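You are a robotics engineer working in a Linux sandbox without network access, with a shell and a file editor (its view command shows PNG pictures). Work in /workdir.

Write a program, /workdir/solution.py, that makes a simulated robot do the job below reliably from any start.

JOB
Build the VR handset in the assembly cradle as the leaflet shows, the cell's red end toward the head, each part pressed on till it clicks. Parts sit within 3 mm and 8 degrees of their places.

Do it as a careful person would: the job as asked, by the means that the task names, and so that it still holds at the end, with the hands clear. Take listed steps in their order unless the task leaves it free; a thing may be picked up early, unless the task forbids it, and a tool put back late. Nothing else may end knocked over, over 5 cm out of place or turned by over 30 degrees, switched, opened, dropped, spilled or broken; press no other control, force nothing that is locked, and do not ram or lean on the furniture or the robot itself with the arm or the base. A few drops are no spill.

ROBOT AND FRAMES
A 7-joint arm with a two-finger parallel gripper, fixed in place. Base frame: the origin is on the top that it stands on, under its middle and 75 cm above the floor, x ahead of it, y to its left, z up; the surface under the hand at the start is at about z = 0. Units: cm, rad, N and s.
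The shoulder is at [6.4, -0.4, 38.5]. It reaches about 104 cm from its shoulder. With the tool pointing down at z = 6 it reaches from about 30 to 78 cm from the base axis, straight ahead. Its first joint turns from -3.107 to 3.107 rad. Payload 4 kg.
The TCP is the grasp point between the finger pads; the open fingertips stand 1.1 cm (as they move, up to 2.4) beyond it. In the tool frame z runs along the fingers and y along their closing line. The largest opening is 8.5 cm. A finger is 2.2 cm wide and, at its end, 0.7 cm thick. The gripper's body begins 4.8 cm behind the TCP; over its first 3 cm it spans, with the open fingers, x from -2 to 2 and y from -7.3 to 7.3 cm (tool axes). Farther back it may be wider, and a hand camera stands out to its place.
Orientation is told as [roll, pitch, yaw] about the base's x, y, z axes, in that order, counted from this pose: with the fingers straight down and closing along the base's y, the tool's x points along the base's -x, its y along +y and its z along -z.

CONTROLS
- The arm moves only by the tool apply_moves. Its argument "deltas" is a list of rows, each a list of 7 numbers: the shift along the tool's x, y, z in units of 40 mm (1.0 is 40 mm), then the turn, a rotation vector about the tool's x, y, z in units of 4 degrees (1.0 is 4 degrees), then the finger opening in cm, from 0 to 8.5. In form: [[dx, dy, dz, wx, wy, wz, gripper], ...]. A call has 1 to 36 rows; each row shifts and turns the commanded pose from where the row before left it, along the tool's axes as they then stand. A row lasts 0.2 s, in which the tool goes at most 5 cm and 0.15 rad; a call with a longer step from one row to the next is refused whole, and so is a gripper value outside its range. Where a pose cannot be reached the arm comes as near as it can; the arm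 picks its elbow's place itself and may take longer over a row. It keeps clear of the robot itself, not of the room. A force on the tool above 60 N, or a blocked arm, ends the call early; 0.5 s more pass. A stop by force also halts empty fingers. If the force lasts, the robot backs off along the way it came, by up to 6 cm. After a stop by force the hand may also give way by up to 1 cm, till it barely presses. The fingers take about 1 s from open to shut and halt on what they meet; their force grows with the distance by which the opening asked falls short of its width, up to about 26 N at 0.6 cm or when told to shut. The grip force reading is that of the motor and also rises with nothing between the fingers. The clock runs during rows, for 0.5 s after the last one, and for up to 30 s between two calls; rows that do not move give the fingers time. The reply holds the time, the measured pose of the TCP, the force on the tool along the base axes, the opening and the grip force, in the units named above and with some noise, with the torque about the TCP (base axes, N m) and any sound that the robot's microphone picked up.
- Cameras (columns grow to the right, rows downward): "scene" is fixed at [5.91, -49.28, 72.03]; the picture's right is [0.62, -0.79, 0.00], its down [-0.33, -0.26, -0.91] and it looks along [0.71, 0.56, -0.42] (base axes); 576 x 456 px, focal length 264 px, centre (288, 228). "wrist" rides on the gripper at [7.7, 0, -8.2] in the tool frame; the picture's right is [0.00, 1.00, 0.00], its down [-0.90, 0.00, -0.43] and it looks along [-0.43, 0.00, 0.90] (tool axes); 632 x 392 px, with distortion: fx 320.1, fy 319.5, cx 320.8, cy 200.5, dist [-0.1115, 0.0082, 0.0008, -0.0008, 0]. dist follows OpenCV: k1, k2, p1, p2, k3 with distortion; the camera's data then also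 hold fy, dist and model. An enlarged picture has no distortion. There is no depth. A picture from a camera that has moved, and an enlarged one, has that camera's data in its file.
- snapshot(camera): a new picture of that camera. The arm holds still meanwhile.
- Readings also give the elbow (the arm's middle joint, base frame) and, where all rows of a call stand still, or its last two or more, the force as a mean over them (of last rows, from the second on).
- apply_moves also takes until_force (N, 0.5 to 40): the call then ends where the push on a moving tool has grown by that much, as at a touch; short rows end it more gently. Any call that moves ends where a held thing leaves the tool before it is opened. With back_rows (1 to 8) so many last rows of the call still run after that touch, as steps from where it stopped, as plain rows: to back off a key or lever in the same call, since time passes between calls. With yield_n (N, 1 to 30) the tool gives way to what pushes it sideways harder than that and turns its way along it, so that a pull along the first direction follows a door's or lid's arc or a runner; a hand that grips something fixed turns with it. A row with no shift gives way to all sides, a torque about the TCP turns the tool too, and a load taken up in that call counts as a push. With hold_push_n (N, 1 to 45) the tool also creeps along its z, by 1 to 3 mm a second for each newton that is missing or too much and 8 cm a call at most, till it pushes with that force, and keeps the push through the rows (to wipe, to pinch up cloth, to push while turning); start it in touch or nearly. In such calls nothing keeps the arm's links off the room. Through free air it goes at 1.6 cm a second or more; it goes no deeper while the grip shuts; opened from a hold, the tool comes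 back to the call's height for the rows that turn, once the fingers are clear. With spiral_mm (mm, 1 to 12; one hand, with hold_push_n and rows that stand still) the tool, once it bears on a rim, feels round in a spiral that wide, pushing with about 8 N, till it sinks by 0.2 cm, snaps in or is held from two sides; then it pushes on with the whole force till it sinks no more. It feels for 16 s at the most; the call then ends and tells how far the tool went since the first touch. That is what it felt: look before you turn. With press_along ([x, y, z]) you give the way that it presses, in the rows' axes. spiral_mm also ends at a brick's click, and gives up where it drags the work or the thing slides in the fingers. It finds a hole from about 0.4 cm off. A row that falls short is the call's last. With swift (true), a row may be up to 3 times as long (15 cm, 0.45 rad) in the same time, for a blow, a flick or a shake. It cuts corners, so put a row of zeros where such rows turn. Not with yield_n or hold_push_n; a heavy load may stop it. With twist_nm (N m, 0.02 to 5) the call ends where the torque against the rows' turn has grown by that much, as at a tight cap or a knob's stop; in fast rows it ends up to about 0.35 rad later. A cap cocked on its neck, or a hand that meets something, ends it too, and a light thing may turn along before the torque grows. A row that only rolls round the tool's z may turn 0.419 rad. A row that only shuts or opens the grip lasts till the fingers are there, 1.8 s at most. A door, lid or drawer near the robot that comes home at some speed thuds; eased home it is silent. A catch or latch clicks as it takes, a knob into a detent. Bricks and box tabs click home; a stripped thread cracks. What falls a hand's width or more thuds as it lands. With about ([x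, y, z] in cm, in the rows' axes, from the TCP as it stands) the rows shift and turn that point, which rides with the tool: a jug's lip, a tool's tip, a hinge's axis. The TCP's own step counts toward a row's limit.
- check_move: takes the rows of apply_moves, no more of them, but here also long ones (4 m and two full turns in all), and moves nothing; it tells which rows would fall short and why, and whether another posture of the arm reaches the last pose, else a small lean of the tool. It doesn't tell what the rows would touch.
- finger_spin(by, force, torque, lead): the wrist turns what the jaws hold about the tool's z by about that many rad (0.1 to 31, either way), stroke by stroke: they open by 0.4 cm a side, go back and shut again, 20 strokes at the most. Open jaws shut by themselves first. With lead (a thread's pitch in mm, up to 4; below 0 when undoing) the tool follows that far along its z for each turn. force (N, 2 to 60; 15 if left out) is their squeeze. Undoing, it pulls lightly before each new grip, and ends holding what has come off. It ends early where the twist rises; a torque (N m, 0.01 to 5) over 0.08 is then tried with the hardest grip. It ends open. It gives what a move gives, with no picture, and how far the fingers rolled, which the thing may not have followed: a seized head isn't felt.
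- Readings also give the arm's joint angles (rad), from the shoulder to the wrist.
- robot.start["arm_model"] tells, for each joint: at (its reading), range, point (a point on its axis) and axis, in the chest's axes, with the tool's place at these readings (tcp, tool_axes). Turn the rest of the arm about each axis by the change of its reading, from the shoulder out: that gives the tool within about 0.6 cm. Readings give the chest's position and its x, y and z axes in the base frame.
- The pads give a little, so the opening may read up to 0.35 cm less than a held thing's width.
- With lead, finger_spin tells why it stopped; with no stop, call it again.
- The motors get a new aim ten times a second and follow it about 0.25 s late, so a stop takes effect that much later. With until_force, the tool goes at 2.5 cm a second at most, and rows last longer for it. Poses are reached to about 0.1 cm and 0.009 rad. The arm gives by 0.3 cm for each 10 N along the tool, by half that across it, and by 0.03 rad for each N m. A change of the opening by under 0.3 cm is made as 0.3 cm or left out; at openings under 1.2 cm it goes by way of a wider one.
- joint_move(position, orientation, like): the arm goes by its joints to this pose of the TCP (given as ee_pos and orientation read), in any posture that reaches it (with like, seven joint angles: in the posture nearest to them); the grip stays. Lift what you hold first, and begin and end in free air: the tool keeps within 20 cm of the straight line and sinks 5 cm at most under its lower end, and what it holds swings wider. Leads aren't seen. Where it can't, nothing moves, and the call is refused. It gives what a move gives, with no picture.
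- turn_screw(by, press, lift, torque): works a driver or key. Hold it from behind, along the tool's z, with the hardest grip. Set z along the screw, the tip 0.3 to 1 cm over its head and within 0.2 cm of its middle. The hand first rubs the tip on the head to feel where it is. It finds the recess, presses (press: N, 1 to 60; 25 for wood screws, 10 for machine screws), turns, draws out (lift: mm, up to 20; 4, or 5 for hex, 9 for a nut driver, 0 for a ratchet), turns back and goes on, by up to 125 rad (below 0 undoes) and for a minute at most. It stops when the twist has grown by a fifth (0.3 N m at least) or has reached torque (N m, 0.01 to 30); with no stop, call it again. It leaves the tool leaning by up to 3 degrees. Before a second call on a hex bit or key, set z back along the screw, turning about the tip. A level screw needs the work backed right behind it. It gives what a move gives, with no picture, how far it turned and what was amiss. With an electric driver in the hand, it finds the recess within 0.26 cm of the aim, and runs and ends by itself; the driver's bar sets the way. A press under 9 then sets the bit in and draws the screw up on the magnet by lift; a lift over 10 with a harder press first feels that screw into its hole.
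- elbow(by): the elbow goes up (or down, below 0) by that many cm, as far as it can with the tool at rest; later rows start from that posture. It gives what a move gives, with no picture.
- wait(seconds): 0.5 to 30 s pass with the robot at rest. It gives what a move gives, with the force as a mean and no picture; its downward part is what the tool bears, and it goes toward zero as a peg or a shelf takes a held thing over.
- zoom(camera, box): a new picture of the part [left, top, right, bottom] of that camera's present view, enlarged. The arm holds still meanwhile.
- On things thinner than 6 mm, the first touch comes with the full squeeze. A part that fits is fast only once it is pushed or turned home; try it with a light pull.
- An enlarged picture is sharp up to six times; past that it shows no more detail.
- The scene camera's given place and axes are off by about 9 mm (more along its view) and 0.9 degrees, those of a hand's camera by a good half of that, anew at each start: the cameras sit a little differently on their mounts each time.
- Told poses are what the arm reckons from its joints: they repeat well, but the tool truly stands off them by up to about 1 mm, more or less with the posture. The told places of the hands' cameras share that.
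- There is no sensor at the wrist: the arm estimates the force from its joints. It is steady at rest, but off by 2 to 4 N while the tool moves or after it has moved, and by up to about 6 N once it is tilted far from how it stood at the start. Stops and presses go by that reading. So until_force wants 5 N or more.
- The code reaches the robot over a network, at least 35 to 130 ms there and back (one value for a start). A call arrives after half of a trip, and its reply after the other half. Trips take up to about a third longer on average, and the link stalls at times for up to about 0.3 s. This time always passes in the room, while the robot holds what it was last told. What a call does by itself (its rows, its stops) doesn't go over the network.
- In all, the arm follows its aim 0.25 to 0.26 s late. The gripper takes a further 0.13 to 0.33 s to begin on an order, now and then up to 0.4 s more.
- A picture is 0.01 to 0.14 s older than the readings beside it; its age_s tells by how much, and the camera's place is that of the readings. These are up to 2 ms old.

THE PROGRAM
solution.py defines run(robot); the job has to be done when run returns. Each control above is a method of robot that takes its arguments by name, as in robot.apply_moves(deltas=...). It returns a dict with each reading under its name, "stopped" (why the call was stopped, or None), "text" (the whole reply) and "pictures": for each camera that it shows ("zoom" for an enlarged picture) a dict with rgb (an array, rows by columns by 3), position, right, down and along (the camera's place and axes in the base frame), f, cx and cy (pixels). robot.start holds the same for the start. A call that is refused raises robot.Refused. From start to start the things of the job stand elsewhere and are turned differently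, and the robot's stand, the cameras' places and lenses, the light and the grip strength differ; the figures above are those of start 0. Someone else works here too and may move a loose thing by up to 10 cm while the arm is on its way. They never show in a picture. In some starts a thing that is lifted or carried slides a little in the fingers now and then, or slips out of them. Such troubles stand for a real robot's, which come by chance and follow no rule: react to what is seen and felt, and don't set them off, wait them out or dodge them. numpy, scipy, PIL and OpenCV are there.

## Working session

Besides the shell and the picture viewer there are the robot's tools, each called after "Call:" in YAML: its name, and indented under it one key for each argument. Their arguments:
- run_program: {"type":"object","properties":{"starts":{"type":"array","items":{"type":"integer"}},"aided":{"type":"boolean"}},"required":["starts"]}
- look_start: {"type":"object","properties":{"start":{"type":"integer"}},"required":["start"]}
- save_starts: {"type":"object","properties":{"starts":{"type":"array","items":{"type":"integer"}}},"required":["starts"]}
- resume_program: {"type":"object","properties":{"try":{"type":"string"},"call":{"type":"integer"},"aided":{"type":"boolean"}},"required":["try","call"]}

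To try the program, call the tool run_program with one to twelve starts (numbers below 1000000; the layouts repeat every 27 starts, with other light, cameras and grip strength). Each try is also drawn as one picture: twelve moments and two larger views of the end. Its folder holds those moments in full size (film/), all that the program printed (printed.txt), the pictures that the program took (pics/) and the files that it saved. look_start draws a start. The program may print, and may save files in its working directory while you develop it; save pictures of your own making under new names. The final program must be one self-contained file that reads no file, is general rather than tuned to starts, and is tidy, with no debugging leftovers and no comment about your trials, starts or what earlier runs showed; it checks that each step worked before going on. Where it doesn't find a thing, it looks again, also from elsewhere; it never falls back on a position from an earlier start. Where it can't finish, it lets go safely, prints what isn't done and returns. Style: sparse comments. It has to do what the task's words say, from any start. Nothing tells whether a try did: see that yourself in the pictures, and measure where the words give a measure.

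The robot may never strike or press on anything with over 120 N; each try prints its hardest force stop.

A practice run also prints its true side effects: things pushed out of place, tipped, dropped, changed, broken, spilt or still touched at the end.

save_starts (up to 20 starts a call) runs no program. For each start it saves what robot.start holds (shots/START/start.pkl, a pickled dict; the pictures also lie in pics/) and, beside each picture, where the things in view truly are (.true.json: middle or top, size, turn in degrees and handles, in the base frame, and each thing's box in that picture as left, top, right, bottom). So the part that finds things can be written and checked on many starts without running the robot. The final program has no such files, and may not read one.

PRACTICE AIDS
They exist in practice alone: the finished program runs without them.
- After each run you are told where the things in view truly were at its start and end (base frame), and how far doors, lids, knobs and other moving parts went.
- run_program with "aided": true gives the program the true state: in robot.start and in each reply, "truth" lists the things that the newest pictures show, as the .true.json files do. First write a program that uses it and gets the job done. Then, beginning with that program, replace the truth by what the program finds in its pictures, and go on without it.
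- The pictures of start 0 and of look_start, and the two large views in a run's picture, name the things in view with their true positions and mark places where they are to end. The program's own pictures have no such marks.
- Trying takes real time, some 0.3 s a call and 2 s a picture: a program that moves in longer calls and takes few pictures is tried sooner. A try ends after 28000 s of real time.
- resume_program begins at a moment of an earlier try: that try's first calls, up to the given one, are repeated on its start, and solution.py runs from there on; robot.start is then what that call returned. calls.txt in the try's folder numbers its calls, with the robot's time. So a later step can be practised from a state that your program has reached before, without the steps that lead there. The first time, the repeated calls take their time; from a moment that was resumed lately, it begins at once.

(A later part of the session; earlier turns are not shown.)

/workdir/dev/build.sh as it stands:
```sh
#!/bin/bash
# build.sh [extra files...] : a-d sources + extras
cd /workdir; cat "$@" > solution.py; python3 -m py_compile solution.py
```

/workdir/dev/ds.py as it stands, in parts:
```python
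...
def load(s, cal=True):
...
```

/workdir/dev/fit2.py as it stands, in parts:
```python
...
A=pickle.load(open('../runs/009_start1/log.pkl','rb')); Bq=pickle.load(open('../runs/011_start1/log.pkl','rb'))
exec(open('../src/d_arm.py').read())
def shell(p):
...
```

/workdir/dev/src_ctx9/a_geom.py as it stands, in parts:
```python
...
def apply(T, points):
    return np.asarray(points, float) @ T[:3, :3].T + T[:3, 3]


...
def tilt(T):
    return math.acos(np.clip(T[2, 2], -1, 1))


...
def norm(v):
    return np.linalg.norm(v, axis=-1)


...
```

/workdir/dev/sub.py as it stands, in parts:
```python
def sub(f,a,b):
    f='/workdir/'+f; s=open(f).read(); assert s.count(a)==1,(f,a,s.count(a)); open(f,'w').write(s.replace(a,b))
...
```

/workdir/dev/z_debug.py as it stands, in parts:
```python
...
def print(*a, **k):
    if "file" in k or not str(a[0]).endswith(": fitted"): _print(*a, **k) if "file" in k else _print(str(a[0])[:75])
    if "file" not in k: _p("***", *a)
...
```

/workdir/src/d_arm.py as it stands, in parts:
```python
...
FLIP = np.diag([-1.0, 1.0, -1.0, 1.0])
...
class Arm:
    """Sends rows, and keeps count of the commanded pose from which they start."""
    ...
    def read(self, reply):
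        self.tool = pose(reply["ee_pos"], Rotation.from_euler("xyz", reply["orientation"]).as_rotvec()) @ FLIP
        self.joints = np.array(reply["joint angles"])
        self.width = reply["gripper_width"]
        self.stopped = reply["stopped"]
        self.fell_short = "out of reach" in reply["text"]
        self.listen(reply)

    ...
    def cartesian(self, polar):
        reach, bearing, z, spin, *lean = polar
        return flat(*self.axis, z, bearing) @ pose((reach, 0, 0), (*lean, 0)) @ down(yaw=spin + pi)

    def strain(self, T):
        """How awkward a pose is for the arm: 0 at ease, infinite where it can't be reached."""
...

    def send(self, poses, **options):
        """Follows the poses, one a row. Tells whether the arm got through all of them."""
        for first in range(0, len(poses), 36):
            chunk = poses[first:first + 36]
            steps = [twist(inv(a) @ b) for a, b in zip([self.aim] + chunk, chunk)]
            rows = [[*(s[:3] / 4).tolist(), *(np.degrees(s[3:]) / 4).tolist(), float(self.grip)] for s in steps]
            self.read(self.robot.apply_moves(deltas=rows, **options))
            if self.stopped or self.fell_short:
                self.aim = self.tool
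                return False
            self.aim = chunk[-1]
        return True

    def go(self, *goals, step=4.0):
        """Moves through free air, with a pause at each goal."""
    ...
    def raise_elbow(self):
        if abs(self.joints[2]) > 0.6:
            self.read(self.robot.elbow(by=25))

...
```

Call:
run_program:
  starts: [137,138,139,116,122,141]

```text
start 137: the program ran to its end; ended at 549 s after 307 calls; force stops 0; side effects: none; picture: runs/070_start137/film.png
truly, at the start (base frame, cm): lower shell middle [53.1, -2.3, 1.0], turned -5.0 degrees; circuit board middle [39.6, 17.1, 1.0], turned -56.0 degrees; stick module middle [24.5, 27.0, 1.2], turned 8.0 degrees; square key middle [23.0, 23.2, 1.0], turned -101.0 degrees; square key middle [27.0, 33.1, 1.0], turned -150.0 degrees; face plate middle [25.5, 3.7, 0.9], turned -41.0 degrees; thumb cap middle [36.7, -0.9, 0.8], turned 49.0 degrees; battery cell middle [12.0, 30.6, 0.7], turned 5.0 degrees; battery cover middle [66.1, 20.8, 0.8], turned -93.0 degrees; leaflet middle [57.1, 41.5, 14.2], turned -1.0 degrees; parts rest middle [16.5, 16.5, 0.8], turned 0.0 degrees; ballpoint pen middle [18.6, 69.1, 6.4], turned -180.0 degrees; ballpoint pen middle [18.7, 71.5, 6.4], turned 180.0 degrees; pen pot middle [19.5, 70.0, 4.9], turned 180.0 degrees; label printer plug middle [-0.5, 56.5, 3.2], turned 180.0 degrees
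truly, at the end (base frame, cm): lower shell middle [40.1, 23.5, 1.6], turned 0.0 degrees; circuit board middle [35.4, 23.5, 2.5], turned 0.0 degrees; stick module middle [34.4, 23.5, 3.2], turned 0.0 degrees; square key middle [36.5, 22.5, 3.4], turned 180.0 degrees; square key middle [36.5, 24.5, 3.4], turned 0.0 degrees; face plate middle [35.4, 23.5, 2.8], turned 0.0 degrees; thumb cap middle [34.4, 23.5, 4.6], turned -44.0 degrees; battery cover middle [43.0, 23.5, 2.7], turned 0.0 degrees; leaflet middle [57.1, 41.5, 14.2], turned -1.0 degrees; parts rest middle [16.5, 16.5, 0.7], turned 0.0 degrees; blue binder middle [81.5, 23.5, 9.2], turned 0.0 degrees
truly, parts that move: right black folder cover flap turns from 0 (shut) to 180 (open) degrees: -0 at the start, -0 to -0 on the way, -0 at the end
circuit board: DROP 0/10 left the tool
first key: DROP 3/12 left the tool
second key: DROP 3/7 left the tool
face plate: DROP 5/10 left the tool
thumb cap: DROP 7/8 left the tool
cell: DROP 3/29 left the tool
battery cover: DROP 4/18 left the tool
The handset is built.
cpu 95

start 138: the program ran to its end; ended at 483 s after 285 calls; force stops 0; side effects: none; picture: runs/070_start138/film.png
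truly, at the start (base frame, cm): lower shell middle [64.6, 12.1, 1.0], turned 99.0 degrees; circuit board middle [40.1, 11.8, 0.7], turned -89.0 degrees; stick module middle [16.5, 28.8, 1.2], turned 40.0 degrees; square key middle [21.3, 33.2, 1.0], turned -135.0 degrees; square key middle [34.2, 32.7, 1.0], turned 85.0 degrees; face plate middle [31.7, 7.9, 0.9], turned -11.0 degrees; battery cell middle [32.3, 39.2, 0.7], turned 131.0 degrees; battery cover middle [63.3, 29.2, 0.8], turned -107.0 degrees; parts rest middle [21.5, 21.5, 0.8], turned 0.0 degrees; leaflet middle [59.2, 46.1, 14.2], turned 1.0 degrees; label printer plug middle [4.5, 61.5, 3.2], turned 180.0 degrees
truly, at the end (base frame, cm): lower shell middle [45.2, 28.5, 1.6], turned 0.0 degrees; circuit board middle [40.6, 28.5, 2.5], turned 0.0 degrees; square key middle [41.7, 29.5, 3.4], turned 90.0 degrees; square key middle [41.7, 27.5, 3.4], turned -90.0 degrees; face plate middle [40.6, 28.5, 2.8], turned 0.0 degrees; thumb cap middle [39.6, 28.5, 4.6], turned 170.0 degrees; battery cover middle [48.2, 28.5, 2.7], turned 0.0 degrees; leaflet middle [59.2, 46.1, 14.2], turned 1.0 degrees; parts rest middle [21.5, 21.5, 0.8], turned 0.0 degrees; blue binder middle [86.5, 28.5, 9.2], turned 0.0 degrees
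truly, parts that move: right black folder cover flap turns from 0 (shut) to 180 (open) degrees: -0 at the start, -0 to -0 on the way, -0 at the end
lower shell: DROP 12/16 left the tool
first key: DROP 11/19 left the tool
second key: DROP 4/16 left the tool
face plate: DROP 1/10 left the tool
cell: DROP 8/14 left the tool
The handset is built.
cpu 80

start 139: the program ran to its end; ended at 732 s after 406 calls; force stops 0; side effects: none; picture: runs/070_start139/film.png
truly, at the start (base frame, cm): lower shell middle [54.8, 3.3, 1.0], turned -54.0 degrees; circuit board middle [19.9, 30.8, 1.6], turned 150.0 degrees; stick module middle [36.2, 31.6, 1.2], turned 103.0 degrees; square key middle [4.4, 22.2, 1.0], turned 70.0 degrees; square key middle [28.4, 32.0, 1.0], turned -85.0 degrees; face plate middle [25.8, 14.5, 0.9], turned -113.0 degrees; battery cell middle [37.4, 13.8, 0.7], turned -36.0 degrees; battery cover middle [58.4, 25.8, 0.8], turned -161.0 degrees; leaflet middle [52.7, 41.0, 14.2], turned -2.0 degrees; blue binder middle [76.5, 23.5, 9.2], turned 0.0 degrees; green binder middle [80.9, 23.5, 9.2], turned 0.0 degrees; orange binder middle [85.3, 23.5, 9.2], turned 0.0 degrees; parts rest middle [11.5, 16.5, 0.8], turned 0.0 degrees
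truly, at the end (base frame, cm): lower shell middle [35.2, 23.5, 1.6], turned 0.0 degrees; circuit board middle [30.6, 23.5, 2.5], turned 0.0 degrees; square key middle [31.7, 22.5, 3.4], turned -90.0 degrees; square key middle [31.7, 24.5, 3.4], turned -180.0 degrees; face plate middle [30.6, 23.5, 2.8], turned 0.0 degrees; thumb cap middle [29.6, 23.5, 4.6], turned -127.0 degrees; battery cover middle [38.1, 23.5, 2.7], turned 0.0 degrees; leaflet middle [52.7, 41.0, 14.2], turned -2.0 degrees; parts rest middle [11.5, 16.5, 0.8], turned 0.0 degrees; blue binder middle [76.5, 23.5, 9.2], turned 0.0 degrees; green binder middle [80.9, 23.5, 9.2], turned 0.0 degrees
truly, parts that move: right black folder cover flap turns from 0 (shut) to 180 (open) degrees: -0 at the start, -0 to -0 on the way, -0 at the end
lower shell: the lower shell is not where it was
stick module: DROP 10/12 left the tool
first key: DROP 3/4 left the tool
second key: DROP 0/13 left the tool
thumb cap: DROP 5/13 left the tool
The handset is built.
cpu 158

start 116: the program ran to its end; ended at 584 s after 318 calls; force stops 0; side effects: none; picture: runs/070_start116/film.png
truly, at the start (base frame, cm): lower shell middle [69.3, 10.6, 1.0], turned 178.0 degrees; circuit board middle [43.1, 22.2, 1.0], turned 131.0 degrees; stick module middle [52.9, 23.1, 1.2], turned -42.0 degrees; face plate middle [21.9, 33.1, 0.9], turned 48.0 degrees; thumb cap middle [49.8, 17.9, 0.8], turned -70.0 degrees; battery cell middle [30.4, 26.4, 1.0], turned 85.0 degrees; battery cover middle [61.8, 31.9, 0.8], turned -163.0 degrees
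truly, at the end (base frame, cm): lower shell middle [40.2, 28.4, 1.6], turned 0.0 degrees; circuit board middle [35.5, 28.4, 2.5], turned -1.0 degrees; square key middle [36.6, 27.4, 3.4], turned 90.0 degrees; square key middle [36.7, 29.4, 3.4], turned 180.0 degrees; face plate middle [35.5, 28.4, 2.8], turned 0.0 degrees; thumb cap middle [34.5, 28.4, 4.6], turned -57.0 degrees; battery cover middle [43.1, 28.5, 2.7], turned 0.0 degrees; leaflet middle [54.0, 46.2, 14.2], turned -2.0 degrees; parts rest middle [16.5, 21.5, 0.8], turned 0.0 degrees; blue binder middle [81.5, 28.5, 9.2], turned 0.0 degrees; green binder middle [85.9, 28.5, 9.2], turned 0.0 degrees
lower shell: DROP 14/27 left the tool
stick module: the stick module is not where it was
stick module: DROP 3/9 left the tool
second key: DROP 13/15 left the tool
thumb cap: DROP 2/7 left the tool
The handset is built.
cpu 104

start 122: the program ran to its end; ended at 643 s after 342 calls; force stops 0; side effects: none; picture: runs/070_start122/film.png
truly, at the start (base frame, cm): lower shell middle [48.9, -46.3, 1.0], turned 155.0 degrees; circuit board middle [18.8, -21.2, 2.1], turned -117.0 degrees; stick module middle [37.1, -20.7, 1.2], turned 135.0 degrees; square key middle [29.0, 12.2, 1.0], turned 100.0 degrees; square key middle [30.4, -1.9, 1.0], turned -104.0 degrees; face plate middle [17.6, -18.2, 0.9], turned -11.0 degrees; thumb cap middle [32.5, -6.5, 0.8], turned 153.0 degrees; battery cell middle [36.0, -12.2, 1.0], turned 158.0 degrees; battery cover middle [57.9, -33.9, 0.8], turned 126.0 degrees; leaflet middle [64.9, -18.0, 14.2], turned -51.0 degrees; blue binder middle [74.2, -48.1, 9.2], turned -45.0 degrees; parts rest middle [23.3, -7.1, 0.8], turned -45.0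 degrees
truly, at the end (base frame, cm): lower shell middle [44.9, -18.8, 1.6], turned -45.0 degrees; circuit board middle [41.6, -15.5, 2.5], turned -45.0 degrees; stick module middle [40.9, -14.8, 3.2], turned 45.0 degrees; square key middle [43.1, -15.6, 3.4], turned -135.0 degrees; square key middle [41.7, -17.0, 3.4], turned -135.0 degrees; face plate middle [41.6, -15.5, 2.8], turned -45.0 degrees; thumb cap middle [40.9, -14.8, 4.6], turned 108.0 degrees; battery cover middle [47.0, -20.9, 2.7], turned -45.0 degrees; leaflet middle [64.9, -18.0, 14.2], turned -51.0 degrees; parts rest middle [23.3, -7.1, 0.8], turned -45.0 degrees; blue binder middle [74.2, -48.1, 9.2], turned -45.0 degrees
lower shell: DROP 22/24 left the tool
circuit board: DROP 6/7 left the tool
first key: DROP 6/28 left the tool
second key: DROP 0/12 left the tool
second key: the second key is not where it was
face plate: DROP 6/21 left the tool
cell: DROP 17/32 left the tool
battery cover: DROP 4/24 left the tool
The handset is built.
cpu 112

start 141: the program ran to its end; ended at 644 s after 334 calls; force stops 0; side effects: none; picture: runs/070_start141/film.png
truly, at the start (base frame, cm): lower shell middle [48.3, -27.0, 1.0], turned -41.0 degrees; circuit board middle [28.2, 26.7, 0.7], turned -122.0 degrees; stick module middle [47.0, 5.8, 1.2], turned 153.0 degrees; square key middle [29.5, 16.0, 1.0], turned -156.0 degrees; square key middle [9.3, 27.1, 1.0], turned -151.0 degrees; face plate middle [24.0, -10.3, 0.9], turned 175.0 degrees; thumb cap middle [36.8, -10.9, 0.8], turned 119.0 degrees; battery cell middle [25.3, 18.8, 0.7], turned 42.0 degrees; battery cover middle [53.3, -14.5, 0.8], turned -122.0 degrees; blue binder middle [67.2, -26.9,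 9.2], turned -45.0 degrees; green binder middle [70.3, -30.0, 9.2], turned -45.0 degrees; orange binder middle [73.4, -33.1, 9.2], turned -45.0 degrees; red binder middle [76.5, -36.2, 9.2], turned -45.0 degrees; leaflet middle [62.1, 3.7, 14.2], turned -44.0 degrees; purple binder middle [79.6, -39.3, 9.2], turned -45.0 degrees; slotted sorter middle [75.0, -34.6, 2.5], turned -45.0 degrees
truly, at the end (base frame, cm): lower shell middle [37.9, 2.4, 1.6], turned -45.0 degrees; circuit board middle [34.6, 5.7, 2.5], turned -45.0 degrees; stick module middle [33.9, 6.4, 3.2], turned -134.0 degrees; square key middle [36.1, 5.6, 3.4], turned -135.0 degrees; square key middle [34.7, 4.2, 3.4], turned -135.0 degrees; face plate middle [34.6, 5.7, 2.8], turned -45.0 degrees; thumb cap middle [33.9, 6.4, 4.6], turned 23.0 degrees; battery cover middle [40.0, 0.3, 2.7], turned -45.0 degrees; leaflet middle [62.1, 3.7, 14.2], turned -44.0 degrees; parts rest middle [16.3, 14.1, 0.8], turned -45.0 degrees; blue binder middle [67.2, -26.9, 9.2], turned -45.0 degrees
first key: DROP 8/10 left the tool
second key: DROP 3/17 left the tool
face plate: DROP 1/25 left the tool
thumb cap: DROP 3/7 left the tool
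cell: DROP 1/22 left the tool
battery cover: DROP 7/14 left the tool
The handset is built.
cpu 102
```

```bash
cd /workdir; grep -n "untangle\|RETRACE\|OUTOFREACH" runs/070_*/trace.txt | cut -c6-190
```

```text
070_start116/trace.txt:304:  356 untangle at [36.04  0.4  22.    1.2   0.   -0.12] j [ 0.67  0.34  0.34  2.19  2.9  -0.52 -1.7 ]
070_start116/trace.txt:305:  367 POSTURE untangle [0.41 0.34 0.01 2.18 0.   0.5  1.2 ] z22.03 F[-0.1, 0.1, -2.1] w3.0 g0.1 CLICK
070_start116/trace.txt:377:  499 withdraw z4.85 F[0.5, -0.2, 1.2] w6.31 g0.0 CLICK   OUTOFREACH
070_start116/trace.txt:379:  506 untangle at [35.9   0.4  21.98 -1.2  -0.   -0.12] j [ 0.29  0.34 -0.14  2.18 -3.04 -0.5   1.84]
070_start116/trace.txt:380:  515 POSTURE untangle [ 0.41  0.34  0.02  2.18 -0.01  0.5  -1.19] z21.92 F[-1.1, 1.6, 0.4] w6.31 g0.1 CLICK
070_start137/trace.txt:171:  268 untangle at [36.04  1.2  22.04  1.2   0.   -0.12] j [ 1.33  0.34  0.17  2.18  3.02 -0.51 -1.81]
070_start137/trace.txt:172:  268 POSTURE untangle [ 1.33  0.34  0.17  2.18  3.02 -0.51 -1.81] z22.04 F[0.1, -0.3, -0.9] w1.32 g29.6 CLICK
070_start137/trace.txt:179:  292 untangle at [35.97  0.2  21.99  1.2   0.   -0.12] j [-0.19  0.38 -0.49  2.17  0.37  0.54  0.84]
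070_start137/trace.txt:180:  294 POSTURE untangle [ 0.17  0.34 -0.03  2.18  0.01  0.5   1.2 ] z22.01 F[0.1, -0.3, 0.5] w2.48 g0.0 CLICK
070_start138/trace.txt:285:  394 untangle at [35.96  0.6  22.02 -1.2  -0.01 -0.12] j [ 0.19  0.39 -0.53  2.17 -2.73 -0.54  1.52]
070_start138/trace.txt:286:  404 POSTURE untangle [ 0.62  0.33  0.03  2.19 -0.01  0.5  -1.19] z21.99 F[1.8, -0.3, -0.1] w2.64 g0.0 CLICK
070_start139/trace.txt:40:  68 untangle at [35.94  0.4  22.03  1.2  -0.   -0.12] j [ 0.09  0.37 -0.4   2.17  0.29  0.53  0.9 ]
070_start139/trace.txt:41:  70 POSTURE untangle [ 0.39  0.34 -0.01  2.18  0.01  0.51  1.2 ] z22.02 F[0.9, -0.1, -0.9] w8.52 g0.1 
070_start139/trace.txt:160:  237 untangle at [36.    0.2  22.03  1.2   0.   -0.12] j [-0.22  0.39 -0.53  2.16  0.39  0.55  0.81]
070_start139/trace.txt:161:  239 POSTURE untangle [ 0.17  0.34 -0.03  2.17  0.    0.51  1.21] z21.99 F[0.4, 0.0, -2.7] w2.76 g0.0 CLICK
070_start139/trace.txt:224:  372 untangle at [36.02  0.4  22.02 -1.2  -0.   -0.12] j [ 0.02  0.39 -0.49  2.16 -2.77 -0.54  1.57]
070_start139/trace.txt:225:  382 POSTURE untangle [ 0.42  0.34  0.03  2.18 -0.03  0.51 -1.17] z22.06 F[0.7, -0.4, 0.9] w2.52 g0.1 CLICK
070_start141/trace.txt:43:  121 untangle at [35.95  0.   22.02  1.2  -0.   -0.12] j [ 0.26  0.34  0.33  2.19  2.92 -0.52 -1.71]
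070_start141/trace.txt:44:  131 POSTURE untangle [-0.02  0.34 -0.03  2.18  0.03  0.5   1.18] z21.99 F[0.2, 0.3, 0.2] w3.4 g0.0 CLICK
070_start141/trace.txt:140:  249 withdraw z4.62 F[1.3, -1.7, -2.6] w2.52 g0.0 CLICK   OUTOFREACH
070_start141/trace.txt:143:  257 untangle at [35.94 -0.4  22.03 -1.2  -0.   -0.12] j [-0.65  0.36 -0.31  2.17 -2.91 -0.52  1.7 ]
070_start141/trace.txt:144:  267 POSTURE untangle [-0.37  0.34  0.04  2.18 -0.02  0.51 -1.18] z22.02 F[-0.1, 0.5, -0.3] w2.52 g0.1 CLICK
070_start141/trace.txt:194:  356 withdraw z4.66 F[1.1, -1.1, -3.4] w2.48 g0.1 CLICK   OUTOFREACH
070_start141/trace.txt:197:  365 untangle at [35.97 -0.4  21.99 -1.2  -0.01 -0.12] j [-0.84  0.4  -0.57  2.17 -2.7  -0.55  1.5 ]
070_start141/trace.txt:198:  374 POSTURE untangle [-0.37  0.34  0.04  2.19 -0.03  0.5  -1.16] z21.96 F[0.9, 0.7, 0.3] w2.52 g0.1 CLICK
```

```bash
cd /workdir; sed -n 165,181p runs/070_start137/trace.txt | cut -c1-200; grep -n " 26[0-9]\.\| 27[0-9]\." runs/070_start137/calls.txt; sed -n 135,142p runs/070_start141/trace.txt | cut -c1-200; sed -n 372,378p runs/070_start116/trace.txt | cut -c1-200
```

```text
  235 triangulate #36 second key 0.83 [22.1  34.13  0.65] y-77.0 t90.0
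  235 MOVE second key park cost 14.8 open 3.3 blockers [] held [ 0.9  -0.   -2.96  1.6  -0.   -2.7 ]
  253 pick at [34.38  1.07  6.42 -2.37  0.35 -0.36] j [ 0.55  0.92 -0.14  2.46  0.74 -0.54 -2.62]
  253 aim_grasp #37 second key 0.83 [22.13 34.15  0.66] y56.0 t90.1 d [-0.01  0.02 -0.03  0.54  0.16  0.05]
  257 pick feel left 0.08 z2.87 F[1.2, 1.5, 2.2] w3.4 g0.0 CLICK
  258 set_grip z2.87 F[0.7, 0.4, 1.2] w1.32 g29.7 CLICK   
  268 untangle at [36.04  1.2  22.04  1.2   0.   -0.12] j [ 1.33  0.34  0.17  2.18  3.02 -0.51 -1.81]
  268 POSTURE untangle [ 1.33  0.34  0.17  2.18  3.02 -0.51 -1.81] z22.04 F[0.1, -0.3, -0.9] w1.32 g29.6 CLICK
  276 park at [39.76  0.25  5.17  0.53  0.54 -0.92] j [-1.35  1.96 -0.93  2.38  3.04  0.56 -0.86]
  276 in_hand #38 second key 0.74 slip [-0.31 -0.01  0.14 -0.01 -0.01  0.08]
  280 lower feel left 0.21 z2.62 F[1.6, -0.8, 4.2] w1.28 g30.2 CLICK
  282 set_grip z2.41 F[0.5, -1.3, 0.0] w2.48 g0.0 CLICK   
  284 park #39 second key 0.96 [46.19 11.46  0.  ] y44.8 t0.0 d [-0.02 -0.03  0.   -0.    0.01 -0.23]
  284 MOVE second key fit cost 0.8 open 2.8 blockers [] held [ 0.45 -0.   -3.33 -0.    0.   -3.14]
  292 untangle at [35.97  0.2  21.99  1.2   0.   -0.12] j [-0.19  0.38 -0.49  2.17  0.37  0.54  0.84]
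  294 POSTURE untangle [ 0.17  0.34 -0.03  2.18  0.01  0.5   1.2 ] z22.01 F[0.1, -0.3, 0.5] w2.48 g0.0 CLICK
  296 pick at [42.19  0.28  6.92  0.5   0.   -0.  ] j [ 0.35  0.82  0.1   1.95 -0.21  0.38  0.69]
147:147 260.2 s apply_moves
148:148 267.5 s apply_moves
149:149 275.1 s apply_moves
150:150 276.3 s elbow
151:151 276.4 s zoom
152:152 277.8 s apply_moves
  235 set_grip z2.80 F[0.3, -1.4, 2.4] w1.27 g39.8 CLICK   
  242 park at [38.27 -0.35  5.35 -0.44 -0.4  -0.86] j [-0.31  1.61 -0.59  2.52 -0.77 -2.04 -0.11]
  242 in_hand #32 first key 0.90 slip [ 0.01  0.02 -0.   -0.   -0.05  0.24]
  246 lower feel left 0.03 z2.43 F[0.8, -0.7, -0.5] w1.27 g39.6 CLICK
  247 set_grip z2.43 F[0.8, -0.6, -0.7] w2.52 g0.1 CLICK   
  249 withdraw z4.62 F[1.3, -1.7, -2.6] w2.52 g0.0 CLICK   OUTOFREACH
  249 park #33 first key 0.86 [ 43.58 -14.68   0.  ] y-45.1 t0.0 d [ 0.09 -0.01  0.    0.01  0.01  0.04]
  249 MOVE first key fit cost 0.4 open 2.8 blockers [] held [ 0.45 -0.   -3.33  0.   -0.   -3.14]
  485 set_grip z2.71 F[-1.8, 0.7, 3.4] w5.09 g35.3 CLICK   
  492 park at [40.58  0.42  5.71 -0.42 -0.32 -0.71] j [ 1.12  1.22  0.37  2.52 -0.37 -1.02 -0.79]
  492 in_hand #60 cell 0.86 slip [ 0.08  0.04 -0.08 -0.04 -0.04  0.77]
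  496 lower feel left 0.20 z2.65 F[-2.2, -0.1, 6.0] w5.09 g35.4 CLICK
  497 set_grip z2.54 F[-1.7, 0.7, 2.5] w6.31 g0.1 CLICK   
  499 withdraw z4.85 F[0.5, -0.2, 1.2] w6.31 g0.0 CLICK   OUTOFREACH
  499 park #61 cell 0.62 [43.94 16.49  0.24] y86.0 t6.6 d [-0.06  0.13  0.    0.14 -0.    1.23]
```

```bash
cd /workdir; cat > dev/x20.py <<'EOF'
import pickle
def run(robot):
    np.set_printoptions(suppress=True, precision=2, linewidth=200)
    s = pickle.load(open("/workdir/shots/1/start.pkl", "rb"))
    for k in ("arm_model", "chest position"): robot.start.setdefault(k, s[k])
    arm = Arm(robot); arm.grip = 0
    for bearing in (1.2, 1.0, 0.8, 0.4):
        arm.go(arm.cartesian((36, bearing, 22, 1.2, 0, -0.12)))
        orientation = Rotation.from_matrix((arm.tool @ FLIP)[:3, :3]).as_euler("xyz")
        try:
            arm.read(robot.joint_move(position=arm.tool[:3, 3].tolist(), orientation=orientation.tolist(), like=[bearing, 0.35, 0, 2.2, 0, 0.5, 1.2]))
            print(bearing, "ok", arm.joints, arm.width); break
        except robot.Refused as e:
            print(bearing, arm.joints, "refused", e)
EOF
dev/build.sh src/*.py dev/x20.py
```

```text
(no output)
```

Call:
resume_program:
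  try: "070_start137"
  call: 148

```text
start 137: the program ran to its end; ended at 273 s after 8 calls; force stops 0; side effects: hc key1 is still touched; picture: runs/071_start137/film.png
truly, at the start (base frame, cm): lower shell middle [53.1, -2.3, 1.0], turned -5.0 degrees; circuit board middle [39.6, 17.1, 1.0], turned -56.0 degrees; stick module middle [24.5, 27.0, 1.2], turned 8.0 degrees; square key middle [23.0, 23.2, 1.0], turned -101.0 degrees; square key middle [27.0, 33.1, 1.0], turned -150.0 degrees; face plate middle [25.5, 3.7, 0.9], turned -41.0 degrees; thumb cap middle [36.7, -0.9, 0.8], turned 49.0 degrees; battery cell middle [12.0, 30.6, 0.7], turned 5.0 degrees; battery cover middle [66.1, 20.8, 0.8], turned -93.0 degrees; leaflet middle [57.1, 41.5, 14.2], turned -1.0 degrees; parts rest middle [16.5, 16.5, 0.8], turned 0.0 degrees; ballpoint pen middle [18.6, 69.1, 6.4], turned -180.0 degrees; ballpoint pen middle [18.7, 71.5, 6.4], turned 180.0 degrees; pen pot middle [19.5, 70.0, 4.9], turned 180.0 degrees; label printer plug middle [-0.5, 56.5, 3.2], turned 180.0 degrees
truly, at the end (base frame, cm): lower shell middle [40.1, 23.5, 1.6], turned 0.0 degrees; circuit board middle [35.4, 23.5, 2.5], turned 0.0 degrees; stick module middle [34.4, 23.5, 3.2], turned 0.0 degrees; square key middle [39.4, 13.7, 19.3], turned 1.0 degrees; square key middle [36.5, 24.5, 3.4], turned 0.0 degrees; face plate middle [25.5, 3.7, 0.9], turned -41.0 degrees; thumb cap middle [36.7, -0.9, 0.8], turned 49.0 degrees; battery cell middle [12.0, 30.6, 0.7], turned 5.0 degrees; battery cover middle [66.1, 20.8, 0.8], turned -93.0 degrees; parts rest middle [16.5, 16.5, 0.8], turned 0.0 degrees; leaflet middle [57.1, 41.5, 14.2], turned -1.0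 degrees
truly, parts that move: right black folder cover flap turns from 0 (shut) to 180 (open) degrees: -0 at the start, -0 to -0 on the way, -0 at the end
1.2 [ 1.33  0.34  0.17  2.18  3.02 -0.51 -1.81] refused it found no way there; nothing moved
1.0 [ 1.33  0.35  0.42  2.19  2.86 -0.53 -1.66] refused it found no way there; nothing moved
0.8 [ 1.22  0.36  0.53  2.19  2.77 -0.55 -1.56] refused it found no way there; nothing moved
0.4 [ 0.93  0.38  0.67  2.2   2.69 -0.56 -1.48] refused it found no way there; nothing moved
```

```bash
cd /workdir; cat > dev/x20.py <<'EOF'
import pickle
def run(robot):
    np.set_printoptions(suppress=True, precision=2, linewidth=200)
    s = pickle.load(open("/workdir/shots/1/start.pkl", "rb"))
    for k in ("arm_model", "chest position"): robot.start.setdefault(k, s[k])
    arm = Arm(robot); arm.grip = 0
    bearing = 0.8
    def jm(like):
        orientation = Rotation.from_matrix((arm.tool @ FLIP)[:3, :3]).as_euler("xyz"); j = arm.joints
        try:
            r = robot.joint_move(position=arm.tool[:3, 3].tolist(), orientation=orientation.tolist(), like=like); arm.read(r); arm.aim = arm.tool
            print(lean, "ok", j, "->", arm.joints, arm.width, r["time"])
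        except robot.Refused as e:
            print(lean, arm.joints, "refused", e)
    for lean in (-0.17, -0.22, -0.26, -0.3, -0.34, -0.38):
        arm.go(arm.cartesian((36, bearing, 22, 1.2, 0, lean)))
        if abs(arm.joints[4]) < 1.5: jm([bearing, 0.35, 0, 2.2, 2.8, -0.3, -1.6])
        jm([bearing, 0.35, 0, 2.2, 0, 0.3, 1.2])
EOF
dev/build.sh src/*.py dev/x20.py
```

```text
(no output)
```

Call:
resume_program:
  try: "070_start137"
  call: 148

```text
start 137: the program ran to its end; ended at 275 s after 12 calls; force stops 0; side effects: hc key1 is still touched; picture: runs/072_start137/film.png
truly, at the start (base frame, cm): lower shell middle [53.1, -2.3, 1.0], turned -5.0 degrees; circuit board middle [39.6, 17.1, 1.0], turned -56.0 degrees; stick module middle [24.5, 27.0, 1.2], turned 8.0 degrees; square key middle [23.0, 23.2, 1.0], turned -101.0 degrees; square key middle [27.0, 33.1, 1.0], turned -150.0 degrees; face plate middle [25.5, 3.7, 0.9], turned -41.0 degrees; thumb cap middle [36.7, -0.9, 0.8], turned 49.0 degrees; battery cell middle [12.0, 30.6, 0.7], turned 5.0 degrees; battery cover middle [66.1, 20.8, 0.8], turned -93.0 degrees; leaflet middle [57.1, 41.5, 14.2], turned -1.0 degrees; parts rest middle [16.5, 16.5, 0.8], turned 0.0 degrees; ballpoint pen middle [18.6, 69.1, 6.4], turned -180.0 degrees; ballpoint pen middle [18.7, 71.5, 6.4], turned 180.0 degrees; pen pot middle [19.5, 70.0, 4.9], turned 180.0 degrees; label printer plug middle [-0.5, 56.5, 3.2], turned 180.0 degrees
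truly, at the end (base frame, cm): lower shell middle [40.1, 23.5, 1.6], turned 0.0 degrees; circuit board middle [35.4, 23.5, 2.5], turned 0.0 degrees; stick module middle [34.4, 23.5, 3.2], turned 0.0 degrees; square key middle [32.0, 26.2, 19.3], turned 23.0 degrees; square key middle [36.5, 24.5, 3.4], turned 0.0 degrees; face plate middle [25.5, 3.7, 0.9], turned -41.0 degrees; thumb cap middle [36.7, -0.9, 0.8], turned 49.0 degrees; battery cell middle [12.0, 30.6, 0.7], turned 5.0 degrees; battery cover middle [66.1, 20.8, 0.8], turned -93.0 degrees; parts rest middle [16.5, 16.5, 0.8], turned 0.0 degrees; leaflet middle [57.1, 41.5, 14.2], turned -1.0 degrees
-0.17 [ 1.22  0.34  0.52  2.24  2.76 -0.46 -1.55] refused it found no way there; nothing moved
-0.22 [ 1.2   0.31  0.49  2.29  2.71 -0.38 -1.5 ] refused it found no way there; nothing moved
-0.26 [ 1.17  0.29  0.45  2.33  2.67 -0.31 -1.46] refused it found no way there; nothing moved
-0.3 [ 1.13  0.28  0.4   2.37  2.62 -0.24 -1.42] refused it found no way there; nothing moved
-0.34 [ 1.07  0.27  0.33  2.4   2.57 -0.17 -1.36] refused it found no way there; nothing moved
-0.38 [ 0.95  0.26  0.19  2.44  2.48 -0.08 -1.28] refused it found no way there; nothing moved
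```

```bash
cd /workdir; cat > /tmp/k.py <<'EOF'
import numpy as np, math
from scipy.spatial.transform import Rotation as R
np.set_printoptions(suppress=True, precision=2)
def wr(reach, z, s, o):
    d = R.from_rotvec((s, o, 0)).apply((0,0,-1)); w = np.array([reach,0,z-38.5]) - 30.95*d
    L = np.linalg.norm(w); a, b = 42.08, 31.43
    el = math.atan2(w[2], np.hypot(*w[:2])) + math.acos((a*a+L*L-b*b)/(2*a*L))
    r = np.r_[w[:2]/np.hypot(*w[:2]), 0]; e = a*(r*math.cos(el) + np.array([0,0,math.sin(el)]))
    f = (w-e)/b; y = np.cross((0,0,1), r); x = np.cross(y, f)
    return L, np.hypot(*w[:2]), math.atan2(d@y, d@x), math.acos(d@f)
for reach, z in ((36,22),(42,22),(44,22),(44,30),(48,22)):
    print(reach, z)
    for s,o in ((0,0),(0,-.1),(0,-.3),(0,-.5),(0,-.7),(0,-.8),(0.3,-.5),(0.5,-.5)):
        print("   ", s, o, np.array(wr(reach,z,s,o)))
EOF
python3 /tmp/k.py
```

```text
36 22
    0 0 [38.79 36.    0.    0.68]
    0 -0.1 [35.88 32.91  0.    0.54]
    0 -0.3 [29.86 26.85  0.    0.21]
    0 -0.5 [23.7  21.16  3.14  0.18]
    0 -0.7 [17.59 16.06  3.14  0.72]
    0 -0.8 [14.7  13.8   3.14  1.11]
    0.3 -0.5 [24.93 23.11  1.76  0.47]
    0.5 -0.5 [26.94 26.01  1.5   0.69]
42 22
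    0 0 [44.42 42.    0.    0.77]
    0 -0.1 [41.45 38.91  0.    0.62]
    0 -0.3 [35.36 32.85  0.    0.29]
    0 -0.5 [29.18 27.16  3.14  0.09]
    0 -0.7 [23.2  22.06  3.14  0.55]
    0 -0.8 [20.43 19.8   3.14  0.84]
    0.3 -0.5 [30.23 28.76  1.63  0.43]
    0.5 -0.5 [31.99 31.21  1.46  0.67]
44 22
    0 0 [46.31 44.    0.    0.8 ]
    0 -0.1 [43.34 40.91  0.    0.65]
    0 -0.3 [37.22 34.85  0.    0.32]
    0 -0.5 [31.05 29.16  3.14  0.06]
    0 -0.7 [25.11 24.06  3.14  0.51]
    0 -0.8 [22.38 21.8   3.14  0.77]
    0.3 -0.5 [32.06 30.67  1.57  0.42]
    0.5 -0.5 [33.74 33.    1.44  0.67]
44 30
    0 0 [49.4  44.    0.    1.03]
    0 -0.1 [46.59 40.91  0.    0.89]
    0 -0.3 [40.73 34.85  0.    0.59]
    0 -0.5 [34.62 29.16  0.    0.26]
    0 -0.7 [28.45 24.06  3.14  0.12]
    0 -0.8 [25.41 21.8   3.14  0.35]
    0.3 -0.5 [35.23 30.67  0.98  0.51]
    0.5 -0.5 [36.26 33.    1.12  0.75]
48 22
    0 0 [50.13 48.    0.    0.87]
    0 -0.1 [47.13 44.91  0.    0.72]
    0 -0.3 [40.99 38.85  0.    0.38]
    0 -0.5 [34.83 33.16  0.    0.01]
    0 -0.7 [28.96 28.06  3.14  0.42]
    0 -0.8 [26.29 25.8   3.14  0.66]
    0.3 -0.5 [35.76 34.52  1.44  0.41]
    0.5 -0.5 [37.32 36.65  1.39  0.66]
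```

```bash
cd /workdir; cat > /tmp/e.py <<'EOF'
exec(open("/workdir/dev/sub.py").read())
f = "src/d_arm.py"
sub(f, '''    def send(self, poses, **options):
''', '''    def is_tangled(self):
        """Whether the wrist is back to front, or bent so that the next move may leave it so."""
        return abs(self.joints[4]) > 1.9 or self.joints[5] < -0.25

    def righting(self, bearing):
        """Poses that right the wrist: they lean the hand round the forearm's line, and then across it."""
        side = math.copysign(1, self.joints[5])
        attitudes = [(0.4 * angle, -0.4 * side * math.sin(angle), 0.23 * side * math.cos(angle) - 0.45)
                     for angle in np.linspace(self.joints[4], 0, 6)]
        return [self.cartesian((46, bearing, 20, *attitude)) for attitude in (*attitudes, (0, 0, 0))]

    def send(self, poses, **options):
''')
EOF
python3 /tmp/e.py; cat > dev/x20.py <<'EOF'
import pickle
def run(robot):
    np.set_printoptions(suppress=True, precision=2, linewidth=200)
    s = pickle.load(open("/workdir/shots/1/start.pkl", "rb"))
    for k in ("arm_model", "chest position"): robot.start.setdefault(k, s[k])
    arm = Arm(robot); arm.grip = 0
    rng = np.random.default_rng(1)
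    def right(verbose=False):
        for n in range(3):
            if not arm.is_tangled(): break
            j = arm.joints; poses = arm.righting(0.1)
            try:
                arm.go(poses[0]); arm.raise_elbow(); j1 = arm.joints
                if verbose:
                    for T in poses[1:]: arm.go(T); print("   ", arm.joints)
                else: arm.go(*poses)
                print(n, j[[2,4,5,6]], j1[[2,4,5,6]], "->", arm.joints[[2,4,5,6]])
            except Setback as e: print(n, j, e, arm.joints)
    right(True)
    done = 0
    while done < 40:
        p = (rng.uniform(26, 45), rng.uniform(-0.3, 0.3), 11, rng.uniform(-2, 2), rng.uniform(-.6, .6), rng.uniform(-0.8, 0.1))
        T = arm.cartesian(p)
        if arm.strain(T) > 1 or tilt(T @ FLIP) > 0.9: continue
        done += 1
        try: arm.go(T); arm.raise_elbow()
        except Setback as e: print("go", np.array(p), e, arm.joints)
        right()
EOF
dev/build.sh src/*.py dev/x20.py
```

```text
(no output)
```

Call:
resume_program:
  try: "070_start137"
  call: 148

```text
start 137: the program ran to its end; ended at 580 s after 87 calls; force stops 0; side effects: none; picture: runs/073_start137/film.png
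truly, at the start (base frame, cm): lower shell middle [53.1, -2.3, 1.0], turned -5.0 degrees; circuit board middle [39.6, 17.1, 1.0], turned -56.0 degrees; stick module middle [24.5, 27.0, 1.2], turned 8.0 degrees; square key middle [23.0, 23.2, 1.0], turned -101.0 degrees; square key middle [27.0, 33.1, 1.0], turned -150.0 degrees; face plate middle [25.5, 3.7, 0.9], turned -41.0 degrees; thumb cap middle [36.7, -0.9, 0.8], turned 49.0 degrees; battery cell middle [12.0, 30.6, 0.7], turned 5.0 degrees; battery cover middle [66.1, 20.8, 0.8], turned -93.0 degrees; leaflet middle [57.1, 41.5, 14.2], turned -1.0 degrees; parts rest middle [16.5, 16.5, 0.8], turned 0.0 degrees; ballpoint pen middle [18.6, 69.1, 6.4], turned -180.0 degrees; ballpoint pen middle [18.7, 71.5, 6.4], turned 180.0 degrees; pen pot middle [19.5, 70.0, 4.9], turned 180.0 degrees; label printer plug middle [-0.5, 56.5, 3.2], turned 180.0 degrees
truly, at the end (base frame, cm): lower shell middle [40.1, 23.5, 1.6], turned 0.0 degrees; circuit board middle [35.4, 23.5, 2.5], turned 0.0 degrees; stick module middle [34.4, 23.5, 3.2], turned 0.0 degrees; square key middle [35.5, -5.0, 0.7], turned 110.0 degrees; square key middle [36.5, 24.5, 3.4], turned 0.0 degrees; face plate middle [25.5, 3.7, 0.9], turned -41.0 degrees; thumb cap middle [36.7, -0.9, 0.8], turned 49.0 degrees; battery cell middle [12.0, 30.6, 0.7], turned 5.0 degrees; battery cover middle [66.1, 20.8, 0.8], turned -93.0 degrees; blue binder middle [81.5, 23.5, 9.2], turned 0.0 degrees; leaflet middle [57.1, 41.5, 14.2], turned -1.0 degrees; green binder middle [85.9, 23.5, 9.2], turned 0.0 degrees; parts rest middle [16.5, 16.5, 0.8], turned 0.0 degrees; orange binder middle [90.3, 23.5, 9.2], turned 0.0 degrees
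    [ 0.16  0.54  0.37  2.05  2.13 -0.62 -1.08]
    [-0.02  0.56  0.28  2.13  1.82 -0.66 -0.92]
    [-0.07  0.56  0.24  2.25  1.46 -0.65 -0.74]
    [ 0.09  0.54  0.29  2.39  0.94 -0.62 -0.53]
    [ 0.43  0.55  0.45  2.45  0.4  -0.55 -0.45]
    [-0.21  0.66 -0.47  1.74  0.38  0.83 -0.33]
0 [ 0.17  3.02 -0.51 -1.81] [ 0.56  2.43 -0.54 -1.24] -> [-0.47  0.38  0.83 -0.33]
0 [-0.13  1.17 -0.71 -1.86] [ 0.07  1.41 -0.55 -0.71] -> [-0.37  0.3   0.81 -0.26]
0 [-0.58  0.2  -0.46 -0.36] [-0.23  0.06 -0.48  0.13] -> [ 0.17 -0.13  0.79  0.12]
0 [ 0.58 -0.99 -0.4  -0.17] [ 0.15 -1.16 -0.43  0.51] -> [ 0.22 -0.17  0.79  0.16]
go [37.14  0.2  11.    0.91 -0.16 -0.4 ] stopped in row 16: the held thing left the tool; the commanded pose is now the measured one [-0.1   0.67 -0.21  2.49 -0.39 -0.37  0.7 ]
0 [-0.21 -0.39 -0.37  0.7 ] [-0.23 -0.67 -0.56  0.42] -> [ 0.36 -0.29  0.81  0.27]
0 [-0.13  0.79 -0.85 -1.06] [ 0.01  0.99 -0.51 -0.46] -> [-0.26  0.21  0.8  -0.18]
0 [ 0.19 -0.2  -0.47  0.58] [-0.06 -0.33 -0.5   0.18] -> [ 0.19 -0.15  0.79  0.13]
0 [-0.13  1.18 -0.74 -0.42] [-0.41  1.32 -0.29 -0.56] -> [-0.17  0.13  0.79 -0.12]
0 [-0.28  1.35 -0.3  -1.8 ] [-0.27  1.61 -0.39 -0.79] -> [-0.18  0.15  0.79 -0.12]
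0 [-0.2   0.62 -0.7  -0.98] [ 0.    0.81 -0.5  -0.36] -> [-0.24  0.2   0.8  -0.18]
0 [-0.3  -1.16 -1.19 -0.96] [-0.21 -1.4  -0.62  0.72] -> [ 0.45 -0.35  0.83  0.32]
0 [-0.09 -2.15 -0.73  1.01] [-0.07 -2.12 -0.53  1.11] -> [ 0.25 -0.2   0.8   0.18]
0 [-0.26 -1.11 -1.1   1.64] [-0.58 -1.38 -0.85  0.76] -> [ 0.84 -0.66  0.94  0.6 ]
0 [-0.48  1.29 -0.35 -1.03] [-0.54  1.5  -0.21 -0.68] -> [-0.15  0.12  0.78 -0.1 ]
```

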